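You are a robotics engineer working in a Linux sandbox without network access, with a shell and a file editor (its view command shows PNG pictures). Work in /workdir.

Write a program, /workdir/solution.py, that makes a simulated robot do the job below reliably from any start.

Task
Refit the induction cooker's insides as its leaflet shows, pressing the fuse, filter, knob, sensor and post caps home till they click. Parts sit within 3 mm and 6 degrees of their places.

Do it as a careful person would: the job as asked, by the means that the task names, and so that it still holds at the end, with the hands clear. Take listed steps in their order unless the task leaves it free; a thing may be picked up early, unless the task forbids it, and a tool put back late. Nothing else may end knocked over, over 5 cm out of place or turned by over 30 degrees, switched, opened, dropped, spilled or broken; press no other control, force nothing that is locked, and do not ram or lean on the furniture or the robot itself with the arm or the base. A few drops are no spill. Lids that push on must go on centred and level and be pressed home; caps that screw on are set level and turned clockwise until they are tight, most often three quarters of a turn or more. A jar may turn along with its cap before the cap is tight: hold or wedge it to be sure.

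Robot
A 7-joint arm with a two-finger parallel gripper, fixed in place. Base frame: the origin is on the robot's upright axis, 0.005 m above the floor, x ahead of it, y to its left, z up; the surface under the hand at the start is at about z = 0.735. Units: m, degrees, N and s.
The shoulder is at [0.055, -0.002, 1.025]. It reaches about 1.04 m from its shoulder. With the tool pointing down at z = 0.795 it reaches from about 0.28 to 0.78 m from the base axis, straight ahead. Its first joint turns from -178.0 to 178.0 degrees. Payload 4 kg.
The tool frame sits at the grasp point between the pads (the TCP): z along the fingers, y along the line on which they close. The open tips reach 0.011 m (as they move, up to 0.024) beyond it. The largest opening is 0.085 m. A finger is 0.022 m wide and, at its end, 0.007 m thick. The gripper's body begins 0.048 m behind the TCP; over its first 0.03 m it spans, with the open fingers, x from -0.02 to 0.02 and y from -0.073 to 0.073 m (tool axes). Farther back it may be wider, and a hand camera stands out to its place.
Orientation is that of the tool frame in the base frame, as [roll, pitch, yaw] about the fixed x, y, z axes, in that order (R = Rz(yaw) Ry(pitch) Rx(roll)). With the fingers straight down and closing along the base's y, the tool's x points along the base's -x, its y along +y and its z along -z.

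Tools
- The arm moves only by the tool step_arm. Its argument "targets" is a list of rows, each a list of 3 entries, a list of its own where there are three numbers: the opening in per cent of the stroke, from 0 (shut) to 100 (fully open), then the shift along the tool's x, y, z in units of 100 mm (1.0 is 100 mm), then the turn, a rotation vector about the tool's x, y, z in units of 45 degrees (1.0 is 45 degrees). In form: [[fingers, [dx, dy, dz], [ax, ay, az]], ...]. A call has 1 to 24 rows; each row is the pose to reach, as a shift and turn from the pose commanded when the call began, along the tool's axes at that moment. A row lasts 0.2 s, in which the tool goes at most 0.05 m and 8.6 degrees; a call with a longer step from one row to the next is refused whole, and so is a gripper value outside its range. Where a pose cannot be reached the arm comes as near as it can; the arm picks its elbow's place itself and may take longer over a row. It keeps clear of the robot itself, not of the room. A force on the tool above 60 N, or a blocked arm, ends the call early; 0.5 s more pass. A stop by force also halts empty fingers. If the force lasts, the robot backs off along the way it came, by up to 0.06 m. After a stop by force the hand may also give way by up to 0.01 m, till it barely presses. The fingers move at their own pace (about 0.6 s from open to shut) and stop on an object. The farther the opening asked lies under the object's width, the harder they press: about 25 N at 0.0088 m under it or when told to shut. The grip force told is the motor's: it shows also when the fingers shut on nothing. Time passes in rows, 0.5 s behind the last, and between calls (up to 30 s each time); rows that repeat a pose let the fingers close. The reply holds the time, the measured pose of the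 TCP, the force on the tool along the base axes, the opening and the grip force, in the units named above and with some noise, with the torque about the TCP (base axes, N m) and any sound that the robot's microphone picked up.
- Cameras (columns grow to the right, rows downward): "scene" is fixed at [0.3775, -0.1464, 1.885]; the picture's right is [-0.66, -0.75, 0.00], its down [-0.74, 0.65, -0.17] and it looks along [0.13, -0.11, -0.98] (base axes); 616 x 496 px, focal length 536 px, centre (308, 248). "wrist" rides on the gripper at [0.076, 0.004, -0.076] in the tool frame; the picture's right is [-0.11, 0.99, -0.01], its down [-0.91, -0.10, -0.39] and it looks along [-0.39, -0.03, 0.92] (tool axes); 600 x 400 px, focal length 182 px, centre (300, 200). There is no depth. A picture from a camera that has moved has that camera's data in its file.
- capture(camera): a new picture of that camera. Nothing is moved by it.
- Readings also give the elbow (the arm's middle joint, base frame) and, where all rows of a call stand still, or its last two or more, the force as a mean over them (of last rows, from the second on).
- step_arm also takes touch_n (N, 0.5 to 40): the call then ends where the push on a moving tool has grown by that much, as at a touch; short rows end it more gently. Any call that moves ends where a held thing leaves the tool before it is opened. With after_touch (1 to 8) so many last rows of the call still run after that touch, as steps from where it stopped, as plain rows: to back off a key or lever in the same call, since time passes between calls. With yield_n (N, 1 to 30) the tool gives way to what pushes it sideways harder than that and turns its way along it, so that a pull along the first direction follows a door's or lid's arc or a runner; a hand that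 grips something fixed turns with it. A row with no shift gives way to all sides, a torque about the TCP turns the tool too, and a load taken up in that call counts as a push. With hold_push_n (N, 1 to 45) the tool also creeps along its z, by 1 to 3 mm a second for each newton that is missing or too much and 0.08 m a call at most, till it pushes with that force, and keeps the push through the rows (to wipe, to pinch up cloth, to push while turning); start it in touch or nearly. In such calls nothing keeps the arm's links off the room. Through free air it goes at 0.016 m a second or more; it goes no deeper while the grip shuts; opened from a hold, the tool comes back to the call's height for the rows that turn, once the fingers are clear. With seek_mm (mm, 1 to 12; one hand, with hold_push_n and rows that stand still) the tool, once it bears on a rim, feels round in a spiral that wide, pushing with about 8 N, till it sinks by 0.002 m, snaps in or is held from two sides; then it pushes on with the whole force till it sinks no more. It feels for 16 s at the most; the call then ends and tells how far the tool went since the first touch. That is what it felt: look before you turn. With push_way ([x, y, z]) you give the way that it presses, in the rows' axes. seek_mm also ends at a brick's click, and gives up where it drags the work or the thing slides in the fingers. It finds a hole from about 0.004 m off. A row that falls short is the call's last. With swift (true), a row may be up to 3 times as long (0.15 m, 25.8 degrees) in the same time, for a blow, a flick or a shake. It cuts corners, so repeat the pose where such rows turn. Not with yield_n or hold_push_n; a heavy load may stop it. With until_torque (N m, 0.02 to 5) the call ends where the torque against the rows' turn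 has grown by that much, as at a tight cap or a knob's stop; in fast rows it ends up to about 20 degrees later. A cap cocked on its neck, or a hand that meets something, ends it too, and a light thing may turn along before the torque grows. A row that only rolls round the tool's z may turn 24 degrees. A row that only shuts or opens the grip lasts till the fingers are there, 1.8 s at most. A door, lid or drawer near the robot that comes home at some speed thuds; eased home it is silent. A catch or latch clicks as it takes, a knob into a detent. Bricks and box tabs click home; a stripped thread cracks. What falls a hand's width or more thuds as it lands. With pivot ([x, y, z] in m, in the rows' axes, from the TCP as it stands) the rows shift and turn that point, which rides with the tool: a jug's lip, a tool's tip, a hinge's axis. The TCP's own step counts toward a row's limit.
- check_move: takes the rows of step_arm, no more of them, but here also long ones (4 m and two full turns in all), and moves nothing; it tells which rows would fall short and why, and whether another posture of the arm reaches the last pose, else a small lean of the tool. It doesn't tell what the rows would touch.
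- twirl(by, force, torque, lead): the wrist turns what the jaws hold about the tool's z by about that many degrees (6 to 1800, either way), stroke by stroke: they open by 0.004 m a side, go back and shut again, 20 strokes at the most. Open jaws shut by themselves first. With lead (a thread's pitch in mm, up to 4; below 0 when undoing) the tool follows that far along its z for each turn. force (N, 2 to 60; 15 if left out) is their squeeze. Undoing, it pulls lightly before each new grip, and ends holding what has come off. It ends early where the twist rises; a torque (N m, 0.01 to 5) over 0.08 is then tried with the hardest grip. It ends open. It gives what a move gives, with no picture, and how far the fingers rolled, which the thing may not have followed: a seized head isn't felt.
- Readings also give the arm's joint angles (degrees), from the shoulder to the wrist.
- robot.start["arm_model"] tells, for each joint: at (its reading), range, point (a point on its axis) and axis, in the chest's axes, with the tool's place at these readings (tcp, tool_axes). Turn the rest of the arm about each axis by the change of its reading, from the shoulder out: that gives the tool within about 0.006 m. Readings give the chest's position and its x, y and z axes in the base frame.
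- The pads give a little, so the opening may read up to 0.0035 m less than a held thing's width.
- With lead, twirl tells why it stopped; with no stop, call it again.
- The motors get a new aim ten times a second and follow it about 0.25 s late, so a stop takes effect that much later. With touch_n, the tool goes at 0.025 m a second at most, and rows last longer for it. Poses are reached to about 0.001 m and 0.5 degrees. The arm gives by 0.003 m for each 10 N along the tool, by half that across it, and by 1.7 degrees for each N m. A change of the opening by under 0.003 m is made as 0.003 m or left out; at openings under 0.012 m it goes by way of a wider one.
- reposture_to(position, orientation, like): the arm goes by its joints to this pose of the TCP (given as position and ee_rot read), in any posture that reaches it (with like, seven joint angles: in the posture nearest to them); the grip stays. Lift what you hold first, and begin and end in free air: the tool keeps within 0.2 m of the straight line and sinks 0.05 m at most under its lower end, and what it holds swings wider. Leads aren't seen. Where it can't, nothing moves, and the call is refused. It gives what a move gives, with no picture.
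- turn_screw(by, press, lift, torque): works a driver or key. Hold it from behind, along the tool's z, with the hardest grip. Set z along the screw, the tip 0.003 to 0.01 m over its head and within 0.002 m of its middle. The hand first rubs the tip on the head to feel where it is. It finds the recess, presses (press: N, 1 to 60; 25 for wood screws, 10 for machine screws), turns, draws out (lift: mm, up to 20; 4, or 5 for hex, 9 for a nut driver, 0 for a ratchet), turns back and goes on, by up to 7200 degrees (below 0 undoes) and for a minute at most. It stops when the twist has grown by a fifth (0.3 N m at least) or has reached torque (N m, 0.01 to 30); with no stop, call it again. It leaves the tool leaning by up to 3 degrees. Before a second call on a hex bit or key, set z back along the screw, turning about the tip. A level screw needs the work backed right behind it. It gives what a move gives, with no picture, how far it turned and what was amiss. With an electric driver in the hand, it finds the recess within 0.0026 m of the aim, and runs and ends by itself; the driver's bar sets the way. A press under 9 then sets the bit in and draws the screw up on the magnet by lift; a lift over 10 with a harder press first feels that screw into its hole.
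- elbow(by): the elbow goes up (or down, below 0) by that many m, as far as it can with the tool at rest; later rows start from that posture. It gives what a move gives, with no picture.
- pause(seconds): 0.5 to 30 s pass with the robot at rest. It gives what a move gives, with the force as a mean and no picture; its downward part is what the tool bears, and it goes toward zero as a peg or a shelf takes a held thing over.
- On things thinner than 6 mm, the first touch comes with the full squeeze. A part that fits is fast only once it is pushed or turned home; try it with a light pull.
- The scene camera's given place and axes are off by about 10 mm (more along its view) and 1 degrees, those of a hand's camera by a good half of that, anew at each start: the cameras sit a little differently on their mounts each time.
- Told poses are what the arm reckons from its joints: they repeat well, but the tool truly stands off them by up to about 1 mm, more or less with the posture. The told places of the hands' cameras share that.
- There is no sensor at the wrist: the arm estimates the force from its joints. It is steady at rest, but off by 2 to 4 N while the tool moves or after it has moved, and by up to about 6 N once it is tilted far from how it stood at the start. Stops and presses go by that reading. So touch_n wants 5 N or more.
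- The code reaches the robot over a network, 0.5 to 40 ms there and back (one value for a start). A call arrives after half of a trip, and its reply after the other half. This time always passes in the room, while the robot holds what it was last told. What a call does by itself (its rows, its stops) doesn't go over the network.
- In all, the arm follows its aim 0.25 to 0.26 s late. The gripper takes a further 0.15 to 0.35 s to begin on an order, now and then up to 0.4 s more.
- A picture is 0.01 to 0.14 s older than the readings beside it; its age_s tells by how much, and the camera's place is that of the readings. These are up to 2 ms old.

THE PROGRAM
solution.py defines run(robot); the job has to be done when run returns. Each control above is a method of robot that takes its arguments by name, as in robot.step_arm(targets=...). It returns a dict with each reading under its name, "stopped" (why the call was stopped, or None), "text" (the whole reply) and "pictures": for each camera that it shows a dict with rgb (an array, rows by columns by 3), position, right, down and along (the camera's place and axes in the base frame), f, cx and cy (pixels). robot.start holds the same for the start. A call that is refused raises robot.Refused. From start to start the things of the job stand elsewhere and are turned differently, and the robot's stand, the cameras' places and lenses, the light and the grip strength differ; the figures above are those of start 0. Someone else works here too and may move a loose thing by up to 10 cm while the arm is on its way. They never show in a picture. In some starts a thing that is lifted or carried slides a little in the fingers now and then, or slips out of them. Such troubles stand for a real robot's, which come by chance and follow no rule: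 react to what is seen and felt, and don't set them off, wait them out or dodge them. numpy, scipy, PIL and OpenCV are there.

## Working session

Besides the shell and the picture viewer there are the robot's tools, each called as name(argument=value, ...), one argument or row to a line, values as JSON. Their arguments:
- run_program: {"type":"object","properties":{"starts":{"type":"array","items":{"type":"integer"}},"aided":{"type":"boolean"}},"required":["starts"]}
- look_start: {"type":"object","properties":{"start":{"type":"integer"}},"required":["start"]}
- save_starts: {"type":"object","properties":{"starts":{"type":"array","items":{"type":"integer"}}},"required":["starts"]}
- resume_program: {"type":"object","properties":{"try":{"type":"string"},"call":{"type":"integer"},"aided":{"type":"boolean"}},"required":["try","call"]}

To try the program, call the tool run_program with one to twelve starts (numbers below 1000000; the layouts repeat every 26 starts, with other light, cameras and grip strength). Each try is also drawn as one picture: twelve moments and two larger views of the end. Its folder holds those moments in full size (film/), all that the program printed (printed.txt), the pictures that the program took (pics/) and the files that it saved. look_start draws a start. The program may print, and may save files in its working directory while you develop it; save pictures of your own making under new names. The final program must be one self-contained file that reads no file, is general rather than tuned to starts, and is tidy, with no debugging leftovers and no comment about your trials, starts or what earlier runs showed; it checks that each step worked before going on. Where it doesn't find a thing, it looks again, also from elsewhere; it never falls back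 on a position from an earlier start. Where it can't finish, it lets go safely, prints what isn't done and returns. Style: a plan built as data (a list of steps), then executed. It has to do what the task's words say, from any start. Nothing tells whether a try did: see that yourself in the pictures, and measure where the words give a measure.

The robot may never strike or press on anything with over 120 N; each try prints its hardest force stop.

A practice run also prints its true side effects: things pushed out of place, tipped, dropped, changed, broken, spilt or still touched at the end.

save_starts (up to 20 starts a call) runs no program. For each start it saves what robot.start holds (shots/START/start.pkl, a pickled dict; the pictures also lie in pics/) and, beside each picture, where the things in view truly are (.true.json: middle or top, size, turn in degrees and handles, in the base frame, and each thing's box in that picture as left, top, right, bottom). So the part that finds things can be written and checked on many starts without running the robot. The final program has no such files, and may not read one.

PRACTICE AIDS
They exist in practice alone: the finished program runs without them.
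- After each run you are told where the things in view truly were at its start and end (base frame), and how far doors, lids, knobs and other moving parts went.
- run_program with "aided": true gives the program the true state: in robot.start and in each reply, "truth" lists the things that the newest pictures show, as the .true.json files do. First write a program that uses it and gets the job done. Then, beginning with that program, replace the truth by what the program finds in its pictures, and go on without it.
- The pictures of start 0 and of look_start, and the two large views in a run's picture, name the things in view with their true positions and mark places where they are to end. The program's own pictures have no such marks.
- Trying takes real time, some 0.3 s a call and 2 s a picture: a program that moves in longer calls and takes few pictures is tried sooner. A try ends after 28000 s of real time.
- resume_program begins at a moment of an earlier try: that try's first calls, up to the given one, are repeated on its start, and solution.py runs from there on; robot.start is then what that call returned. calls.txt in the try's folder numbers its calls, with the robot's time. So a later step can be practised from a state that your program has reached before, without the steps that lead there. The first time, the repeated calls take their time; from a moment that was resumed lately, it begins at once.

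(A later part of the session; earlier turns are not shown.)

View /workdir/runs/062_start26168/film.png

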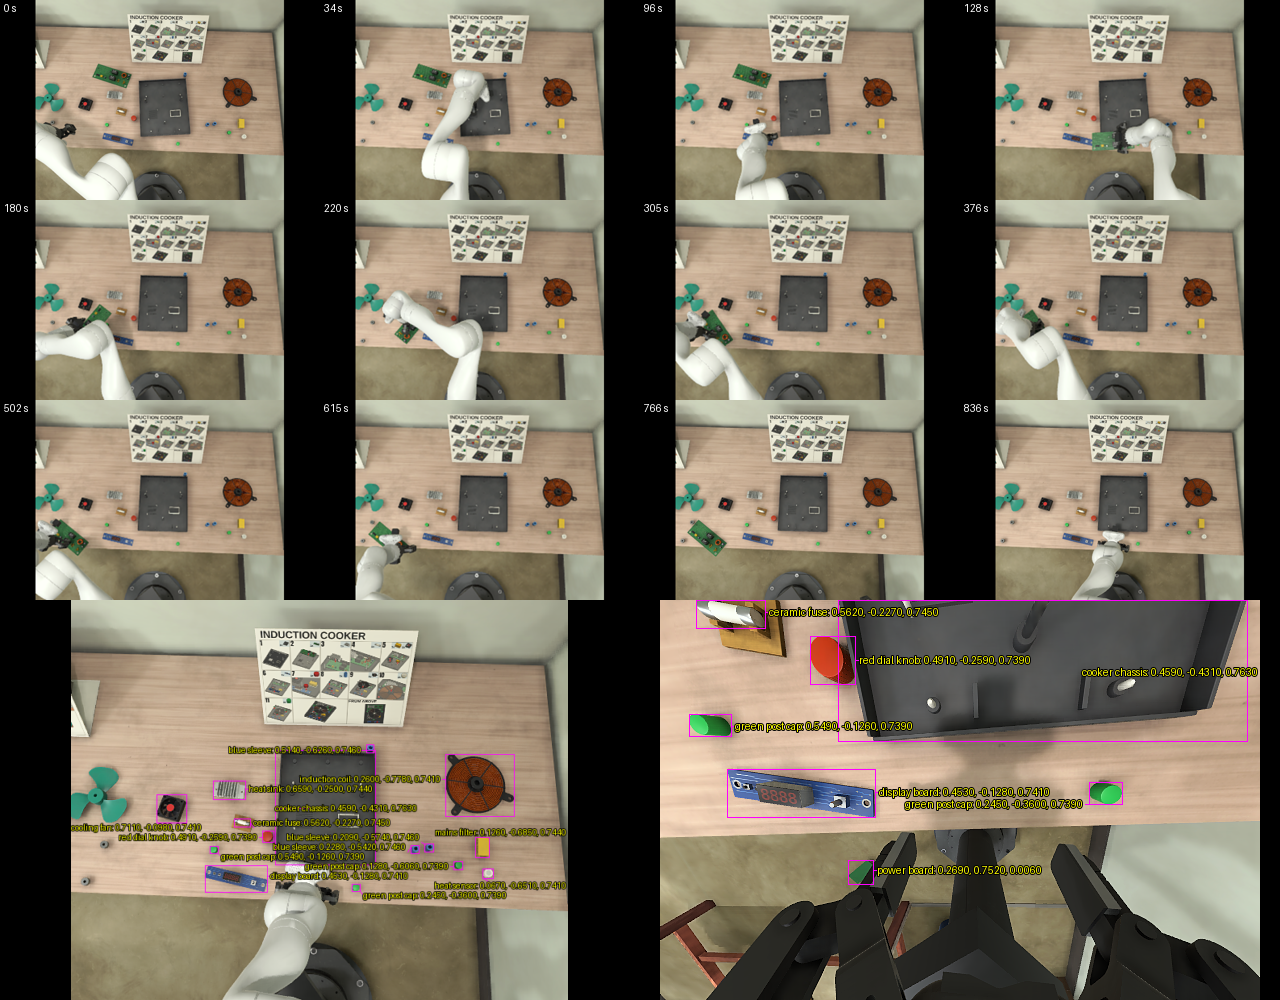

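```bash
cd /workdir && wc -l src/*.py && cat src/f_job.py
```

```text
  171 src/a_geom.py
  208 src/b_models.py
  236 src/c_view.py
  312 src/d_find.py
  165 src/e_arm.py
  786 src/f_job.py
 1878 total


# ---------------------------------------------------------------- what stands on the table

# A hold: the tool's pose in the part's frame, the width it grips, the opening on the way there, and how awkward it is.
Hold = namedtuple("Hold", "tool width opening cost")
LARGEST_FIRST = (COIL, POWER_BOARD, DISPLAY, FAN, FILTER, FUSE, HEAT_SINK, KNOB, SLEEVE, CAP, SENSOR)
ON_SIDE = [turned(y=90), turned(y=-90), turned(x=90), turned(x=-90)]


def resting(kind, scale, turn=np.eye(4)):
    """A body, turned so, with its foot on the origin."""
    body = Body(kind, turn, scale)
    return body.posed(shifted(turn, -body.foot))


def rests(kind, scale):
    """The ways in which a kind of part can lie, upright first."""
    turns = [np.eye(4)]
    if kind.weight == 1 and kind is not FUSE:
        turns += ON_SIDE[::4 if kind.period < 180 else 2] + [turned(x=180)] * (kind is not SLEEVE)
    return [resting(kind, scale, turn) for turn in turns]


def symmetries(kind):
    rolls = (0, -10, 10, -18, 18, -21, 21, -24, 24) if kind is FUSE else (0,)
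    return [at(yaw=yaw) @ turned(x=roll) for roll in rolls for yaw in range(0, 360, kind.period)]


def plain_stances(grip):
    """Ways for the pads to stand on a grip, as (height, lean, shift along them, depth), no lower than it allows."""
    for lean in range(-60, 61, 6):
        sine = abs(np.sin(np.radians(lean)))
        along = max(0, 11 - 2 / (sine + 1e-6))
        if abs(lean) >= grip.lean:
            yield grip.z + (11 - along) * sine, lean, np.sign(lean) * along, 0


@lru_cache(None)
def holds(kind, scale, fallen):
    """The holds on a kind of part, the handiest first; one that has fallen may be taken from any side."""
    found, part = [], Body(kind, np.eye(4), scale)
    for grip in kind.grips:
        extra = 12 * (grip.width != kind.grips[0].width)
        grip = Grip(*np.multiply(grip, (scale, scale, scale, 1, scale, 1)))
        stances = [(*stance, margin, extra + cost)
                   for stance in plain_stances(grip) for margin, cost in ((10, 0), (7, 45))]
        if fallen and kind.weight == 1:
            stances += [(max(grip.z + 2, part.middle[2]), lean, along, depth, 6, extra + 60 + abs(along) - 2 * depth)
                        for lean, along, depth in grid(range(-180, 180, 15), (-7, 0, 7), (0, 2.5, 5))]
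        for height, lean, along, depth, margin, cost in stances:
            cost += abs(lean) + 100 * (kind is FUSE and lean < 0)  # a low camera would see the fuse end on
            tools = [at(grip.x, grip.y, height, grip.yaw + flip) @ turned(x=180) @ turned(y=lean)
                     @ at(along, 0, depth - fingertip(grip.width)) for flip in (-90, 90)]
            found += [Hold(tool, grip.width, grip.width + margin, cost) for tool in tools
                      if hand(tool, round(grip.width + margin)).gap(part, 2) > 0.7]
    return sorted(found, key=lambda hold: hold.cost)


def squared_up(where, hold, kind):
    """A part's pose in the tool frame once the closing pads have centred it and laid its faces flat."""
    if kind.period != ROUND and kind is not COIL:
        tip = at(z=fingertip(hold.width))
        where = tip @ turned(*np.degrees(np.cross((where @ hold.tool)[:3, 1], (0, 1, 0)))) @ inv(tip) @ where
    return shifted(where, (0, -apply(where @ hold.tool, fingertip(hold.width) * UP)[1], 0))


class Bench:
    """The things on the table as they were last seen: the cooker, the loose parts and the fixtures."""

    def __init__(self):
        self.table, self.scale, self.strength = 740, 1.0, STRENGTH
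        self.cooker, self.loose, self.fixtures = [], [], []
        self.decoys, self.snags, self.ground = [], [], []

    @property
    def leaflets(self):
        return [b for b in self.fixtures if b.kind is LEAFLET]

    def others(self, *bodies):
        return [b for b in self.cooker + self.loose + self.fixtures if b not in bodies]

    def seat(self, step):
        host = next(b for b in self.cooker if b.kind is step.host)
        return host.pose @ at(*step.seat[:3, 3] * self.scale)

    def seats(self, step):
        return [self.seat(step) @ turn for turn in symmetries(step.kind)]

    def missing(self, kind):
        return sum(step.kind is kind for step in PLAN) - sum(b.kind is kind for b in self.others())

    def whole_cooker(self):
        """The cooker as one body, in its own frame."""
        back = inv(self.cooker[0].frame)
        solids = [solid for b in self.cooker for solid in moved(back @ b.frame, *b.shape.solids)]
        return Body(CHASSIS._replace(shape=Shape(solids)), np.eye(4), self.scale)

    def sight_cooker(self, view, held):
        """Correct the cooker's pose from a picture, also if it was moved far; False if it is not to be seen there."""
        chassis, others = self.cooker[0], held + self.loose
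        fits = [fit(self.cooker, [view], (3, 3, 0.5, 0.02, 0.02, 1), others)]
        if fits[0].support < 0.43:
            search = Search([view], others + self.fixtures)
            finds = search.find(self.whole_cooker(), partial(disc, chassis.foot, 160), 3)
            fits += [Fit(find.body.pose @ inv(chassis.pose), find.support - 0.05) for find in finds[:1]]
        move, support = max(fits, key=lambda trial: trial.support)
        note('cooker', apply(move, chassis.middle) - chassis.middle, turn_of(move)[2], *[f.support for f in fits])
        if support > 0.33:
            for body in self.cooker:
                body.pose = move @ body.pose
        return support > 0.33

    def surfaces(self, area, step):
        """The spots of an area, each lifted onto the cooker where that stands."""
        spots = area(step)
        for body in self.cooker:
            spots[:, 2] = np.maximum(spots[:, 2], plumb(body, spots[:, :2])[0])
        return spots

    def doubt(self, part, expected, views):
        """How much better than usual so many views have to show a part at this pose: clutter and print deceive."""
        clutter = (0.3 * any(part.is_near(b, 3) for b in self.cooker)
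                   + 0.5 * any(part.is_near(b, 12) for b in self.leaflets))
        return (part.kind.doubt + 0.1 * (not part.is_level) + 0.04 * (1 - part.pose[:, 2] @ expected.pose[:, 2])
                + clutter / views / part.kind.weight + 0.03 * max(0, self.table - 3 - part.foot[2]))

    def candidates(self, search, expected, area, any_way_up, count, finds=()):
        """What pictures show in an area of a part like the expected one, the best first."""
        guises = rests(expected.kind, self.scale)[:None if any_way_up else 1]
        if expected.kind is FUSE:
            guises = [resting(LOADED_CRADLE, self.scale)] + guises * any_way_up
        area = partial(self.surfaces, area) if any_way_up else area
        finds = chain(finds, *(search.find(guise, area, count) for guise in guises))
        return best_first(find._replace(score=find.score - self.doubt(find.body, expected, len(search.views)))
                          for find in finds if not any(map(find.body.overlaps, search.known)))

    def mark_ground(self, body):
        """Where something has stood, there is table."""
        self.ground.append(body.corners[body.corners[:, 2] < self.table + 8, :2])

    def adopt(self, body):
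        self.mark_ground(body)
        if body.kind is LOADED_CRADLE:
            self.fixtures.append(Body(CRADLE, body.pose, self.scale))
            body = Body(FUSE, body.pose @ at(z=FUSE_HEIGHT * self.scale), self.scale)
        self.loose.append(body)
        return body

    def forget(self, part):
        self.loose.remove(part)
        if part.kind is FUSE:
            self.fixtures = [b for b in self.fixtures if not (b.kind is CRADLE and b.is_near(part, 2))]

    def letdowns(self, part):
        """How often a part was sought in vain at this spot."""
        return sum(norm(part.middle - spot) < 20 for spot in self.decoys)

    def survey(self, view, kinds=LARGEST_FIRST, any_way_up=False, least=1.0):
        """Adopt the missing parts of these kinds that a picture shows well enough."""
        search, area = Search([view], self.others()), partial(sector, self.table)
        for kind in filter(self.missing, kinds):
            finds = self.candidates(search, resting(kind, self.scale), area, any_way_up, 30 // kind.weight)
            for find in best_first(f._replace(score=f.score - 0.15 * self.letdowns(f.body)) for f in finds):
                if self.missing(kind) and find.score > least and not any(map(find.body.overlaps, search.known)):
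                    note('survey', kind.name, np.array(find[1:3]), find.body.middle, find.body.pose[2, :3])
                    self.adopt(find.body)
                    search.add(find.body)

    def review(self, view):
        """Find those parts anew that a picture no longer shows where they were; the latest is left to a close look."""
        for part in self.loose[:-1]:
            if Search([view], self.others(part)).judge(part, part.play).score < 0.6:
                self.forget(part)
        self.survey(view)

    def find_leaflet(self, search):
        area = partial(sector, self.table, radii=(550, 1200))
        for find in search.find_any_size(LEAFLET, np.arange(0.88, 1.2, 0.04), area)[:1]:
            note('leaflet', np.array(find[1:3]), find.body.middle, find.body.scale)
            self.fixtures = [b for b in self.fixtures if b.kind is not LEAFLET] + [find.body]
            self.mark_ground(find.body)

    def room(self, part, view):
        """A function that tells how far points on the table are from anything but this part."""
        xs = ys = np.arange(-1200, 1200, 4)
        cells, backdrop = grid(xs, ys, [self.table]), Backdrop(view, self.others())
        pixels = project(view.camera(), cells).reshape(len(ys), -1, 2)
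        strange = norm(sample(backdrop.unexplained, pixels) * (0.6, 1, 1), axis=2) > 0.2
        taken = strange & (sample(backdrop.background, pixels)[..., 3] > 9e4) | ~view.shows(pixels)
        taken = cv2.morphologyEx(np.uint8(taken), cv2.MORPH_OPEN, np.ones((3, 3)))
        for body in self.others(part):
            cv2.fillConvexPoly(taken, cv2.convexHull(np.int32((body.corners[:, :2] - xs[0]) / 4)), 1)
        distances = 4 * cv2.distanceTransform(1 - taken, cv2.DIST_L2, 3)
        return lambda points: sample(distances, (points[..., :2] - xs[0]) / 4)

    def rate(self, hold, part, where):
        """The cost of having a hold on a part at this pose."""
        tool = where @ hold.tool
        if max(stretch(tool), stretch(raised(tool, 40)) - 5) > REACH or tool[2, 2] > -0.42 or abs(tool[2, 1]) > 0.6:
            return np.inf
        hands = [hand(tool, round(opening)) for opening in (hold.width, hold.opening)]
        if min(h.foot[2] for h in hands) < self.table + 0.8:
            return np.inf
        room = min(h.gap(b, 20) - 12 if b.kind is LEAFLET else h.gap(b, 8) for h in hands for b in self.others(part))
        if room < 0.7:
            return np.inf
        _, _, _, roll, _, inward = polar(tool)
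        overload = max(0, strain(tool, part.kind.weight * self.scale ** 3) - self.strength)
        snags = sum(norm((tool - T)[:3, 3]) < 25 and norm(turn_of(inv(T) @ tool)) < 20 for T in self.snags)
        twist = abs(roll) / 40 + 2 * max(0, abs(roll) - 160) + max(0, inward) + 150 * abs(tool[2, 1])
        reach = max(0, stretch(tool) - 680) / 3 + max(0, 380 - stretch(tool))
        return 40 / room + 8 * snags ** 2 + 30 * overload + twist + reach

    def best_pose(self, hold, part, poses):
        return min(((self.rate(hold, part, T), T) for T in poses), key=lambda choice: choice[0], default=(np.inf, None))

    def choose(self, part, options, goal_lists):
        """The best hold that serves both where the part lies and at a goal, and the first list that has such a goal.

        The frame of a symmetric part is turned to suit that hold.
        """
        starts = [part.pose @ T for T in symmetries(part.kind)]
        here = lru_cache(None)(lambda k: self.best_pose(options[k], part, starts))
        for goals in filter(None, goal_lists):
            least, best = np.inf, None
            for k, hold in enumerate(options):
                if hold.cost + 10 < least and hold.cost + here(k)[0] + 5 < least:
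                    cost = hold.cost + here(k)[0] + self.best_pose(hold, part, goals)[0]
                    if cost < least:
                        least, best = cost, k
            note('hold', least, len(goals), best is not None and (options[best][1:], polar(here(best)[1] @ options[best].tool)))
            if best is not None:
                part.pose = here(best)[1]
                return options[best], goals
        return None, None

    def pressing(self, part, tool):
        """The pose of the shut hand on top of a part: upright if it can be, and turned little from this tool pose."""
        choices = []
        for lean in range(-42, 43, 6):
            tip = turned(x=180) @ turned(y=lean) @ at(11 * np.sign(lean), 0, -fingertip(0))
            for turn in range(-180, 180, 180 if part.kind is FUSE else 30):
                top = at(*part.middle[:2], part.corners[:, 2].max(), heading(tool[:, 0]) + turn)
                choices.append((self.rate(Hold(tip, 0, 0, 0), part, top) + abs(lean) + abs(turn) / 10, top @ tip))
        note('pressing', min(c[0] for c in choices))
        cost, goal = min(choices, key=lambda choice: choice[0])
        if cost == np.inf:
            raise Trouble(f"the fingers cannot get at the {part.kind.name}")
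        return goal

    def laid(self, rest, room):
        """For each turn about the upright, a good pose on the bare table for a part that rests so."""
        spots = sector(self.table, 10, (380, 820))
        spots = spots[Delaunay(np.vstack(self.ground)).find_simplex(spots[:, :2]) >= 0]
        radii = norm((spots - SHOULDER)[:, :2], axis=1)
        effort = ((radii - 540) / 25) ** 2 + norm(spots - self.cooker[0].foot, axis=1) / 30
        poses = []
        for body in (rest.posed(at(yaw=yaw) @ rest.pose) for yaw in range(0, 360, 15)):
            clear = room(spots[:, None] + apply(body.frame, body.shape.sparse[::3])).min(1)
            best = np.argmin(effort + 600 / np.clip(clear - 4, 1e-3, 60))
            if clear[best] > 6:
                turns = range(0, 1 if rest.is_upright else 360, max(rest.kind.period, 90))
                poses += [shifted(body.pose, spots[best]) @ at(yaw=turn) for turn in turns]
        return poses

    def graded(self, part, poses, goals, fallen=False):
        """Lists of those poses from which a part goes on to one of the goals, the easiest first."""
        onward = [(hold.cost + self.best_pose(hold, part, goals)[0], hold)
                  for hold in holds(part.kind, self.scale, fallen)]
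        costs = [min([np.inf] + [cost + self.rate(hold, part, T) for cost, hold in onward if cost < np.inf])
                 for T in poses]
< truncated lines 281-489 >
...part.kind.name} is not where it was seen")

    def examine(self, part, expected):
        """Look at a part aslant from four sides, to tell just how it lies."""
        bench = self.bench
        views = [self.look_at(part.foot, roll, aside) for roll, aside in grid((-45, 45), (-115, 115))]
        area = partial(disc, np.r_[part.middle[:2], bench.table], 10)
        search = Search(views, bench.others())
        for find in bench.candidates(search, expected, area, True, 3, [search.judge(part, part.play)])[:1]:
            part = find.body
            note('examine', np.array(find[:3]), part.pose[2, :3], true_offset(part, np.eye(3)))
        return right_end_up(part, views, bench.others())

    def track_part(self, part, views):
        bench = self.bench
        part.pose = fit([part], views, part.play, bench.others(part)).move @ part.pose
        support = fit([part], views[-1:], [0.01] * 6, bench.others(part), stages=((1,),)).support
        note('track', part.middle, support)
        if support < BORNE_OUT:
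            raise Trouble(f"the {part.kind.name} does not lie as it was seen")

    def track_cooker(self, view):
        """Find the cooker in this view or else from elsewhere; True if it stands where it stood."""
        chassis, tool = self.bench.cooker[0], self.arm.pose
        before = chassis.corners
        if not any(self.bench.sight_cooker(v, self.in_hand()) for v in chain([view], self.lookouts())):
            raise Trouble("the cooker was not found again")
        return self.arm.pose is tool and norm(chassis.corners - before, axis=1).max() < 6

    def track_held(self, view):
        """Follow the part as it slides in the fingers; if it hangs askew, it has to be taken anew.

        Returns its droop: a level vector toward its lower side, as long as the tilt in degrees.
        """
        tool, others, (part,) = self.arm.pose, self.bench.others(), self.in_hand()
        level = at(yaw=heading(tool[:, 1]) - 90)
        if part.kind is COIL:  # its round hub may roll between the pads
            for along, windows in ((0.01, (8, 6, 4, 3)), (0.2, (2, 1.5, 1))):
                part.pose = fit([part], [view], (along, *[0.01] * 4, 5), others, level, [windows]).move @ part.pose
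        move, support = None, -1
        for sunk in (at(z=-depth) for depth in (0, 3, 6, 9)):
            trial = fit([part.posed(sunk @ part.pose)], [view], (0.01, 0.01, 2.5, 0.01, 3, 0.01), others, level)
            if trial.support > min(1.35 * support, support + 0.12):
                move, support = trial.move @ sunk, trial.support
        slide, tilt = apply(move, part.middle) - part.middle, norm(turn_of(move))
        note('held', slide[2], tilt, support, self.grip_support, self.arm.opening, true_offset(part, level[:3, :3]))
        leeway = 1 + 0.2 * self.mishaps
        if leeway * support < 0.45 * self.grip_support or tilt > leeway * (2.5 + 130 / part.radius):
            raise Trouble(f"the {part.kind.name} has slid in the fingers")
        if norm(slide) < 2.5:  # one view cannot tell a slight shift downward from one along the pads
            across = unit(np.cross(part.middle - view.eye, tool[:3, 1]))
            likely = np.square(SLIDE_SPREAD) * across
            slide = likely * (slide @ across) / (likely @ across + SIGHT_ERROR ** 2)
        self.held.pose = inv(tool) @ shifted(part.pose, slide)
        return np.cross(turn_of(move), UP)

    # ---- handling

    def pick(self, part, hold):
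        arm, bench = self.arm, self.bench
        arm.asked, self.aim = min(STROKE, hold.width + 30), part.pose @ hold.tool
        self.travel(self.aim)
        views = [self.look()]
        self.track_part(part, views)
        arm.asked = hold.opening
        self.move(raised(part.pose @ hold.tool, 26), 15)
        views.append(self.look())
        self.track_part(part, views)
        self.move(part.pose @ hold.tool, 4, touch_n=10)
        self.track_part(part, [views[-1], self.look()])
        self.upset = True
        arm.set_opening(0)
        note('width', arm.opening, hold.width)
        if not -4 < arm.opening - hold.width < 2.5:
            arm.set_opening(hold.opening)
            raise Trouble(f"the fingers did not close on the {part.kind.name}")
        bench.loose.remove(part)
        self.hold, self.held = hold, part.posed(squared_up(inv(arm.pose) @ part.pose, hold, part.kind))
        self.grip_support = fit(self.in_hand(), [self.look()], [0.3] * 6, bench.others()).support
        if part.kind is FUSE and any(part.is_near(b, 2) for b in bench.cooker):
            arm.rock_out(part.pose, 10)
        self.lift_off()

    def lift_off(self):
        """Lift the part; where the stretched arm is too weak for that, first draw it nearer."""
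        arm, bench, ground = self.arm, self.bench, self.arm.pose[2, 3]
        arm.line(raised(arm.pose, 12), 4)
        for _ in range(12):
            if arm.pose[2, 3] > ground + 6:
                return
            load = strain(arm.pose, self.held.kind.weight * bench.scale ** 3)
            if load < STRENGTH - 5:
                break
            bench.strength = min(bench.strength, load - 1)
            nearer = from_polar(*arm.polar - (0, 12, 0, 0, 0, 0))
            if any(a.is_near(b, 3) for a in self.moving(nearer) for b in bench.others()):
                break
            arm.line(nearer, 4)
        self.release()
        raise Trouble("the part could not be lifted")

    def release(self):
        """Let go of the part where it is, and draw the fingers off it."""
        (part,) = self.in_hand()
        self.arm.set_opening(self.hold.opening)
        self.held = None
        self.bench.loose.append(part)
        self.move(raised(self.arm.pose, 28), 6)

    def put_aside(self, layings):
        """Put the part down on the table, as nearly upright as the hold allows."""
        arm = self.arm
        choices = (self.bench.best_pose(self.hold, self.held, poses) for poses in layings)
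        goal = next((T @ inv(self.held.pose) for cost, T in choices if cost < np.inf), None)
        if goal is None:
            raise Trouble(f"there is no room to put the {self.held.kind.name} down")
        note('aside', polar(goal), (goal @ self.held.pose)[2, :3])
        self.travel(goal)
        self.move(raised(goal, 20), 12)
        for _ in range(3):  # the force reading is rough, so an early touch counts only if it recurs
            if arm.lower(goal) < 2:
                break
        self.held.pose = inv(arm.pose) @ goal @ self.held.pose
        self.release()

    def fetch(self, step):
        """Take up the step's part with a hold that suits its seat, if need be after setting it down anew."""
        bench = self.bench
        for _ in range(5):
            part = self.inspect(self.locate(step.kind))
            if part.is_upright or part.kind is FUSE:
                hold, _ = bench.choose(part, holds(part.kind, bench.scale, False), [bench.seats(step)])
                if hold:
                    return self.pick(part, hold)
            layings = bench.layings(step, part, self.overview())
            hold, poses = bench.choose(part, holds(part.kind, bench.scale, self.upset or not part.is_upright), layings)
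            if not hold:
                bench.forget(part)
                bench.decoys.append(part.middle)
                break
            self.pick(part, hold)
            self.put_aside([poses])
        raise Trouble(f"the hand cannot get at the {step.kind.name}")

    def set_in(self, step, goal):
        """Lower the part by touch, and push it on where it sticks; True if it has gone in."""
        arm = self.arm
        if 2.5 < (height := arm.lower(goal)) < step.entry * self.bench.scale - 1:
            arm.push(12, rub=4)
            height = arm.pose[2, 3] - goal[2, 3]
            note('rubbed', (arm.pose - goal)[:3, 3], arm.force)
            arm.ease()
        return height < max(step.entry / 4, 4 if step.click else 2.5)

    def clip_in(self, step, goal):
        """Press the part into its clips; True if it clicks, or slides in the fingers and needs a press from above."""
        arm, seat = self.arm, self.bench.seat(step)
        arm.land(goal, seat[:3, 0])  # the end stops leave it little room lengthwise
        if arm.press(PRESSES[:4 + self.mishaps], floor=goal[2, 3] - 2.5):
            return True
        arm.rock_out(raised(seat, 2), 10)  # a straight pull would draw the board off its pins
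        return False

    def insert(self, step):
        """Line the part up over its seat by sight and set it in, if need be a little to one side."""
        bench, entry = self.bench, step.entry * self.bench.scale

        def tool(height):
            return bench.seat(step) @ at(z=height) @ turn @ inv(self.held.pose)

        for _ in range(3):
            cost, seat = bench.best_pose(self.hold, self.held, bench.seats(step))
            if cost == np.inf:
                raise Trouble("the hold does not suit the seat")
            turn, self.aim = inv(bench.seat(step)) @ seat, seat @ self.hold.tool
            self.travel(tool(entry + 12))
            self.track_held(view := self.look())
            if self.track_cooker(view):
                break
        if not any(self.arm.line(tool(entry + 7), 5, touch_n=force) for force in (10, 12, 14)):
            raise Trouble("something is in the way")
        for nudge in NUDGES:
            droop = self.track_held(view := self.look())
            if not self.track_cooker(view):
                raise Trouble("the cooker has moved")
            aside = at(yaw=heading(self.arm.pose[:, 0]))[:3, :2] @ nudge
            if step.click == CLIPPED and norm(droop) > 3:
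                aside += droop / 8  # a fuse that rode on an end stop droops toward the end that has room
            self.move(shifted(tool(entry + 3), aside), 3)
            is_in = (self.clip_in if step.click == CLIPPED else self.set_in)(step, shifted(tool(0), aside))
            if self.arm.opening < 0.5 * self.hold.width:
                raise Trouble(f"the {step.kind.name} slipped out")
            if is_in:
                return
            self.move(tool(entry + 7), 4)
        raise Trouble(f"the {step.kind.name} does not go into its seat")

    def press_home(self, part):
        """Press on the part with the shut fingertips, harder and harder, till it clicks."""
        arm, bench = self.arm, self.bench
        goal = bench.pressing(part, arm.pose)
        arm.set_opening(0)
        if norm(turn_of(inv(arm.pose) @ goal)) > 3:
            self.travel(goal)
        for rub in (0, 6):
            self.move(raised(goal, 9), 6)
            arm.lower(goal)
            arm.press(PRESSES, rub)
            arm.line(raised(arm.pose, 28), 5)
            if arm.clicked:
                return
        self.balked = True
        raise Trouble(f"the {part.kind.name} did not click")

    def find_seated(self, step, from_here):
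        """The step's part, if a view shows it on its seat; one that has yet to click may sit a little higher."""
        bench, lift = self.bench, 2 if step.click and not self.arm.clicked else 0.2
        views = (self.look_at(bench.seat(step)[:3, 3], roll) for roll in (0, 70))
        for view in chain([self.look()] if from_here else [], views):
            self.track_cooker(view)
            part = Body(step.kind, bench.seat(step), bench.scale)
            elsewhere = [b for b in bench.loose if b.kind is not step.kind or not b.is_near(part, 1)]
            search = Search([view], bench.cooker + elsewhere)
            turning = (1, 1, 1, 1, 1, 0.001 if part.period == ROUND else 1)
            close, free = (search.judge(part, np.multiply(spread, turning))
                           for spread in ((0.5, 0.5, lift, 0.01, 0.01, 0.2), 3))
            off = norm(free.body.corners - part.corners, axis=1).max()
            note('seated', close.body.middle - part.middle, off, close.likeness, free.support, close.support)
            if (close.likeness > 0.45 and (close.support > BORNE_OUT or step.kind is CAP)
                    and (off < 3 + lift or close.support > 0.72 * free.support)):
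                part.pose[:2] = close.body.pose[:2]
                bench.loose = elsewhere + [part]
                return part
        return None

    def check_seated(self, step):
        if part := self.find_seated(step, True):
            return part
        raise Trouble(f"the {step.kind.name} does not sit in its place")

    def empty_hand(self):
        """After a mishap: put down what the hand still holds, or note where it fell, and go up."""
        bench = self.bench
        self.arm.pause()
        for part in self.in_hand():
            if self.arm.opening < 0.5 * self.hold.width:
                self.held = None
                bench.loose.append(part.posed(raised(part.pose, bench.table - part.foot[2])))
            else:
                self.put_aside(bench.layings(self.step, self.held, self.overview()))
        self.rise()

    def attempt(self, step):
        """Bring the step's part onto its seat, unless it is there already, and press it home if it clicks."""
        arm, bench = self.arm, self.bench
        self.empty_hand()
        part = self.upset and not self.balked and self.find_seated(step, False)
        self.balked = False
        if not part:
            if self.mishaps > 1:
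                self.track_cooker(view := self.overview())
                bench.review(view)
            self.fetch(step)
            arm.clicked = False
            self.insert(step)
            self.release()
            part = self.check_seated(step)
        if step.click and not arm.clicked:
            self.press_home(part)
            arm.set_opening(self.hold.opening)
            part = self.check_seated(step)
        bench.loose.remove(part)
        bench.cooker.append(part)

    def carry_out(self, step):
        self.step, self.upset, self.arm.clicked = step, False, False
        self.bench.decoys, self.bench.snags = [], []
        for self.mishaps in range(ATTEMPTS):
            self.aim = HOME
            try:
                return self.attempt(step)
            except (Trouble, self.robot.Refused) as trouble:
                note('TROUBLE', trouble)
                print(f"Mishap: {trouble}.")
                self.bench.snags.append(self.aim)
        raise Trouble(f"the {step.kind.name} could not be fitted")

    def withdraw(self):
        with suppress(Trouble, self.robot.Refused):
            self.empty_hand()
        with suppress(Trouble, self.robot.Refused):
            self.travel(PARKED)


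def run(robot):
    fitter, steps = Fitter(robot), list(PLAN)
    try:
        fitter.get_ready()
        while steps:
            note('=====', steps[0].kind.name)
            fitter.carry_out(steps[0])
            steps.pop(0)
        print("All parts are fitted.")
    except (Trouble, robot.Refused) as trouble:
        print(f"Stopped, as {trouble}. Not done: {', '.join(step.kind.name for step in steps)}.")
    fitter.withdraw()
```

```bash
cd /workdir && cat src/d_find.py
```

```text
# ---------------------------------------------------------------- finding things

Patch = namedtuple("Patch", "points tones inside")
Find = namedtuple("Find", "score likeness support body")


def grid(*axes):
    return np.stack(np.meshgrid(*axes), -1).reshape(-1, len(axes))


def with_rim(mask, width):
    return cv2.distanceTransform(np.uint8(~mask), cv2.DIST_L2, 3).ravel() <= width


def plumb(body, spots, side=1):
    """The height and colour of a body over these (x, y), seen from above (side 1) or below (-1)."""
    far = np.r_[body.middle[:2], side * 1e5]
    depth, colour, _ = body.cast(far, (np.c_[spots, np.zeros(len(spots))] - far) / 1e5)
    return side * (1e5 - np.minimum(depth, 2e5)), colour


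def breadth(body):
    return np.median(body.shape.high - body.shape.low) * body.scale


def sector(height, step, radii=(330, 980), azimuths=(-108, 40)):
    """Spots on the table around the robot."""
    spots = grid(*[np.arange(-radii[1], radii[1], step)] * 2)
    spots = spots[(np.digitize(norm(spots, axis=1), radii) == 1) & (np.digitize(heading(spots.T), azimuths) == 1)]
    return np.c_[spots + SHOULDER[:2], np.full(len(spots), height)]


def disc(middle, radius, step):
    spots = grid(*[np.arange(-(radius // step), radius // step + 1) * step] * 2, [0])
    return middle + spots[norm(spots, axis=1) <= radius]


def put(body, place):
    """The body with its middle at a place (x, y, z, turn)."""
    return body.posed(at(*place) @ pose(-body.middle) @ body.pose)


def peaks(places, scores, apart, period, count):
    """The best places that differ from each other."""
    places = places[np.argsort(-scores)[:20000]]
    for _ in range(count):
        if len(places):
            yield places[0]
            off = places - places[0]
            places = places[(norm(off[:, :2], axis=1) > apart) | (abs(wrap(off[:, 3], period)) > 30)]


def climb(match, place, steps):
    for shrink in (1, 1, 0.5, 0.25, 0.125):
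        places = place + grid(*[(-step, 0, step) if step else (0,) for step in steps]) * shrink
        place = places[match(places).argmax()]
    return place


def best_first(finds):
    return sorted(finds, key=lambda find: -find.score)


class Backdrop:
    """A picture, set against what the table and the known bodies account for."""

    def __init__(self, view, known):
        self.view = view
        self.seen = tone(cv2.GaussianBlur(view.rgb, (0, 0), 0.6))
        self.background = np.tile(np.float32([*view.tones[0], 1e5]), (*view.rgb.shape[:2], 1))
        self.add(*known, *[view.hand] * bool(view.hand))

    def add(self, *bodies):
        rows, columns = self.view.rgb.shape[:2]
        for body in bodies:
            corners = np.clip(project(self.view.camera(), body.corners), 0, (columns - 1, rows - 1)).astype(int)
            pixels = grid(*[np.arange(low, high, 2) for low, high in zip(corners.min(0), corners.max(0))])
            depth, tones = self.render(pixels + 0.5, [body])
            front = depth < self.background[pixels[:, 1], pixels[:, 0], 3]
            for du, dv in grid((0, 1), (0, 1)):
                self.background[pixels[front, 1] + dv, pixels[front, 0] + du] = np.c_[tones, depth][front]
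        self.unexplained = self.seen - self.background[..., :3]

    def render(self, pixels, bodies):
        depth, owner, colour, normal = self.view.trace(pixels, bodies)
        return depth, self.view.tones[colour] - np.outer((owner >= 0) * (1 - abs(normal[:, 2])), (SIDE_SHADE, 0, 0))

    def plan_patch(self, body):
        """Points on and around a body, as from straight above."""
        low, high = body.corners.min(0), body.corners.max(0)
        for pitch in (np.sqrt(breadth(body) * 0.6), 1.8):
            xs, ys = (np.arange(low[k] - 2.5 * pitch, high[k] + 3 * pitch, pitch) for k in (0, 1))
            (top, colour), (bottom, _) = (plumb(body, grid(xs, ys), side) for side in (1, -1))
            inside = top > bottom
            if inside.mean() > 0.1:
                break
        keep = with_rim(inside.reshape(len(ys), -1), 2)
        heights = NearestNDInterpolator(grid(xs, ys)[inside], (top + bottom)[inside] / 2)(grid(xs, ys))
        return Patch(np.c_[grid(xs, ys), heights][keep] - body.middle, self.view.tones[colour[keep]], inside[keep])

    def seen_patch(self, body):
        """Points on and around a body, as this picture would show it."""
        view = self.view
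        corners = np.clip(project(view.camera(), body.corners), -100, 700)
        low, high, distance = corners.min(0), corners.max(0), apply(view.camera(), body.middle)[2]
        pitch = max(1, np.sqrt((high - low).prod()) / 32)
        rim = max(2.5 * pitch, np.sqrt(breadth(body)) * view.optics[0] / max(distance, 50))
        xs, ys = (np.arange(low[k] - rim, high[k] + rim, pitch) for k in (0, 1))
        depth, tones = self.render(grid(xs, ys), [body])
        inside = depth < 1e4
        keep = with_rim(inside.reshape(len(ys), -1), rim / pitch) | ~inside.any()
        points = view.eye + view.rays(grid(xs, ys)) * np.where(inside, depth, distance)[:, None]
        return Patch(points[keep] - body.middle, tones[keep], inside[keep])

    def likeness(self, patch, places):
        """For each place (x, y, z, turn), how well the patch accounts for the picture there: at best 1."""
        if len(places) > 1000:
            return np.hstack([self.likeness(patch, part) for part in np.array_split(places, len(places) // 500)])
        frames = np.zeros((len(places), 4, 4))
        frames[:, :3, :3] = Rotation.from_rotvec(places[:, 3:] * UP, degrees=True).as_matrix()
        frames[:, :3, 3], frames[:, 3, 3] = places[:, :3], 1
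        points = np.float32(np.c_[patch.points, np.ones(len(patch.points))])
        u, v, depth = np.float32(self.view.camera() @ frames).swapaxes(0, 1) @ points.T
        depth = np.maximum(depth, 10)
        seen = cv2.remap(self.unexplained, u / depth, v / depth, cv2.INTER_LINEAR)
        behind = cv2.remap(self.background, u / depth, v / depth, cv2.INTER_NEAREST)
        visible = np.float32(depth < behind[..., 3] + 2)
        own, count = visible * patch.inside, visible.sum(1) + 1e-3
        alike, total = 0, 0.002 * count
        for k, allowance in enumerate((0.95, 0.75, 0.75)):
            a, b = seen[..., k] * visible, (np.float32(patch.tones[:, k]) - behind[..., k]) * own
            sum_a, sum_b = a.sum(1), b.sum(1)
            alike += 2 * ((a * b).sum(1) - allowance * sum_a * sum_b / count)
            total += (a * a + b * b).sum(1) - allowance * (sum_a ** 2 + sum_b ** 2) / count
        return alike / total * np.minimum(1, own.sum(1) / (0.5 * patch.inside.sum() + 1e-3))

    def by_stripes(self, body, area, count):
        """Poses of the heat sink at which the picture has the stripes of its fins."""
        spots, pitch = area(6), FIN_PITCH * body.scale
        low, high = spots.min(0) - 40, spots.max(0) + 40
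        xs, ys = (np.arange(low[k], high[k], 2) for k in (0, 1))
        plane = grid(xs, ys, [np.median(spots[:, 2]) + 2 * body.middle[2]]).reshape(len(ys), -1, 3)
        pixels = project(self.view.camera(), plane)
        flat = sample(self.seen[..., 0], pixels)
        bare = (sample(self.background[..., 3], pixels, cv2.INTER_NEAREST) > apply(self.view.camera(), plane)[..., 2])
        flat = np.tanh(12 * (cv2.GaussianBlur(flat, (0, 0), 0.5) - cv2.GaussianBlur(flat, (0, 0), 1.5))) * bare
        column, row = np.round((spots - low)[:, :2] / 2).astype(int).T
        places, scores = [], []
        for turn in range(0, 180, 5):
            way = at(yaw=turn)[:3, 0]
            wave = np.complex64(flat * np.exp(2j * np.pi * np.float32(plane @ way / pitch)))
            wave = cv2.GaussianBlur(np.dstack([wave.real, wave.imag]), (0, 0), 6)[row, column] @ (1, 1j)
            onto_gap = wrap((np.angle(wave) / (2 * np.pi) + 0.5) * pitch - spots @ way, pitch)
            places.append(np.c_[spots + np.outer(onto_gap, way) + (0, 0, body.middle[2]), np.full(len(spots), turn)])
            scores.append(abs(wave))
        for place in peaks(np.vstack(places), np.hstack(scores), 40, 30, count):
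            for shift in np.arange(-1, 1.1, 0.5) * pitch:
                yield body.posed(put(body, place).pose @ at(shift))


class Search:
    """Seeks things in what some pictures show beyond the known bodies."""

    def __init__(self, views, known=()):
        self.views, self.known = views, list(known)
        self.backdrops = [Backdrop(view, known) for view in views]

    def add(self, body):
        self.known.append(body)
        for backdrop in self.backdrops:
            backdrop.add(body)

    def matcher(self, patch_of, body, average=np.mean):
        """A function that gives the pictures' likeness to a body at some places."""
        patches = [(backdrop, patch_of(backdrop, body)) for backdrop in self.backdrops]
        return lambda places: average([b.likeness(patch, np.array(places)) for b, patch in patches], 0)

    def judge(self, body, spread):
        """Fit a body that is nearly in place to its edges, and tell how well it matches the pictures."""
        move, support = fit([body], self.views, spread, self.known, stages=FAR_OFF if spread is ASKEW else NEAR)
        body = body.posed(move @ body.pose)
        (likeness,) = self.matcher(Backdrop.seen_patch, body, np.median)([np.r_[body.middle, 0]])
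        return Find(likeness + support, likeness, support, body)

    def ranked(self, guesses, finds=()):
        return best_first([*finds, *(self.judge(guess, guess.play) for guess in guesses)])

    def settled(self, body, steps):
        return put(body, climb(self.matcher(Backdrop.seen_patch, body), np.r_[body.middle, 0], steps))

    def by_colour(self, body, area, count):
        """Poses of a body, on any of the spots that area(step) lists, at which the pictures have its colours."""
        step, period, view = min(breadth(body) / 3, 25), body.period, self.views[0]
        turn = 0 if period == ROUND else min(np.degrees(step / body.radius), 20)
        match, steps = self.matcher(Backdrop.plan_patch, body), np.array([step, step, 0, turn]) / 2
        spots, turns = area(step) + (0, 0, body.middle[2]), np.arange(0, period, turn or period)
        spots = spots[view.shows(project(view.camera(), spots), -60)]
        if not len(spots):
            return []
        places = np.c_[np.repeat(spots, len(turns), 0), np.tile(turns, len(spots))]
        places = [climb(match, place, steps) for place in peaks(places, match(places), 2.5 * step, period, 4 * count)]
        origin, arm = put(body, places[match(places).argmax()]).pose[:3, 3], body.middle - body.pose[:3, 3]
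        about = [np.r_[apply(at(*origin, yaw), arm), yaw] for yaw in range(0, period, 3)]
        places = np.array(places + [climb(match, about[match(about).argmax()], steps / 2)])
        return [self.settled(put(body, p), steps) for p in peaks(places, match(places), 2.5 * step, period, count)]

    def find(self, body, area, count):
        """The best matches of a body, turned and shifted over an area; with several views, it may also lie askew."""
        finds = self.ranked(self.by_colour(body, area, count))
        if body.kind is HEAT_SINK and body.is_upright:
            finds = self.ranked(self.backdrops[0].by_stripes(body, area, count), finds)
            fins_off = [body.posed(find.body.pose @ at(fins * FIN_PITCH * body.scale))
                        for find in finds[:1] for fins in (-2, -1, 1, 2)]
            finds = self.ranked(fins_off, finds)
        if len(self.views) > 1:
            finds += [self.judge(self.settled(find.body, (2, 2, 5, 0)), ASKEW) for find in finds[:count]]
        return best_first(finds)

    def find_any_size(self, kind, scales, area):
        finds = []
        for *_, body in self.find(Body(kind, np.eye(4), np.median(scales)), area, 3)[:1]:
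            for scale in scales:
                finds += self.find(Body(kind, np.eye(4), scale), partial(disc, body.foot, 60), 2)
        return best_first(finds)


def right_end_up(body, views, others):
    """The body; a knob or cap is turned end for end if the pictures show its dark hole at the other end."""
    height, votes = body.shape.high[2], 0
    for view in views if body.kind in (KNOB, CAP) else ():
        eye = apply(inv(body.frame), view.eye)
        points = apply(body.frame, np.c_[np.vstack([arc(0, 0, 2), arc(0, 0, 6)]), np.full(48, height * (eye[2] > 0))])
        pixels = project(view.camera(), points)
        in_sight = view.shows(pixels) & (view.trace(pixels, [body, view.hand, *others])[1] == 0)
        if abs(unit(eye)[2]) > 0.35 and in_sight.mean() > 0.8:
            middle, ring = tone(sample(view.rgb, pixels.reshape(2, -1, 2)))[..., 0]
            note('hole', eye[2] > 0, np.median(ring) - np.percentile(middle, 25))
            votes += np.sign(eye[2]) * (np.median(ring) - np.percentile(middle, 25) - HOLE_SHADE)
    return body.posed(body.pose @ at(z=height * body.scale) @ turned(x=180)) if votes > 0 else body


# ---------------------------------------------------------------- calibration

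LENS_SPREAD = np.array([7, 7, 10, 0.6, 0.6, 0.6])


def learn_table(view, height):
    pixels = project(view.camera(), sector(height, 12, (520, 800), (-75, -15)))
    if view.shows(pixels).any():
        view.tones[0] = np.median(tone(sample(view.rgb, pixels[None, view.shows(pixels)])[0]), 0)


def learn_cast(view, bodies):
    """Take the camera's colour cast from the light and the dark faces of known bodies."""
    backdrop = Backdrop(view, bodies)
    known, light = backdrop.background[..., 3] < 1e4, backdrop.background[..., 0] > 2.4
    casts = [np.median(backdrop.unexplained[faces], 0) for faces in (known & light, known & ~light) if faces.any()]
    view.tones[1:] += np.mean(casts or [0], 0) * np.array([0.5, 1, 1])


def fit_lens(view, bodies, spread, stages):
    """Correct the camera's place till the bodies lie on their edges, and tell how well they do."""
    for windows in stages:
        outlines = [Outline(body, view, [b for b in bodies if b is not body], 3) for body in bodies]
        view.lens[:], _, support = fit_edges(outlines, lambda x: [view.camera(x) @ b.frame for b in bodies],
                                             view.lens, spread, windows)
    return share(support)


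def seek_lens(view, bodies, spread, guesses):
    trials = []
    for view.lens[:] in guesses:
        trials.append((fit_lens(view, bodies, spread, ((8, 6, 4, 3), (2, 1.5, 1))), tuple(view.lens)))
    support, view.lens[:] = max(trials)
    return support


def lens_from_fingers(views):
    """Place the hand's camera by the fingers, which stand out dark in the brightest of all its views."""
    view = copy(views[0])
    view.rgb = np.max([v.rgb for v in views], 0)
    guesses = grid((-7, 0, 7), (-7, 0, 7), (-12, 0, 12), [0], [0], [0])
    return seek_lens(view, [view.hand], (10, 10, 10, 0.02, 0.02, 0.02), guesses)


def lens_from_chassis(views, chassis):
    """Fit the hand's camera and the chassis' pose and size together; gives the chassis and its poorest support."""
    lens = views[0].lens

    def changed(x):
        return Body(CHASSIS, chassis.pose @ pose(x[6:9], x[9:12]), chassis.scale + x[12] / 100)

    def cameras(x):
        return [v.camera(x[:6]) @ b.frame for v in views for b in (changed(x), v.hand)]

    for windows in ((8, 6, 4), (4, 3, 2), (1.5, 1, 1)):
        outlines = [Outline(b, v, pitch=pitch) for v in views for b, pitch in ((chassis, 1.5), (v.hand, 6))]
        x, _, support = fit_edges(outlines, cameras, np.r_[lens, np.zeros(7)],
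                                  np.r_[LENS_SPREAD, 20, 20, 20, 0.05, 0.05, 5, 5], windows)
        lens[:], chassis = x[:6], changed(x)
    return chassis, min(share([s]) for s in support[::2])


def lens_from_known(view, chassis):
    """Place the fixed camera by the chassis, whose true pose is known."""
    scales = chassis.scale * np.arange(0.94, 1.07, 0.03)
    finds = Search([view]).find_any_size(CHASSIS, scales, partial(disc, chassis.foot, 90))
    shifts = [apply(inv(view.told) @ chassis.frame @ inv(find.body.frame), view.eye) for find in finds[:4]]
    guesses = [np.zeros(6)] + [np.r_[shift, 0, 0, 0] for shift in shifts if norm(shift) < 120]
    return seek_lens(view, [chassis], 2 * LENS_SPREAD, guesses)
```

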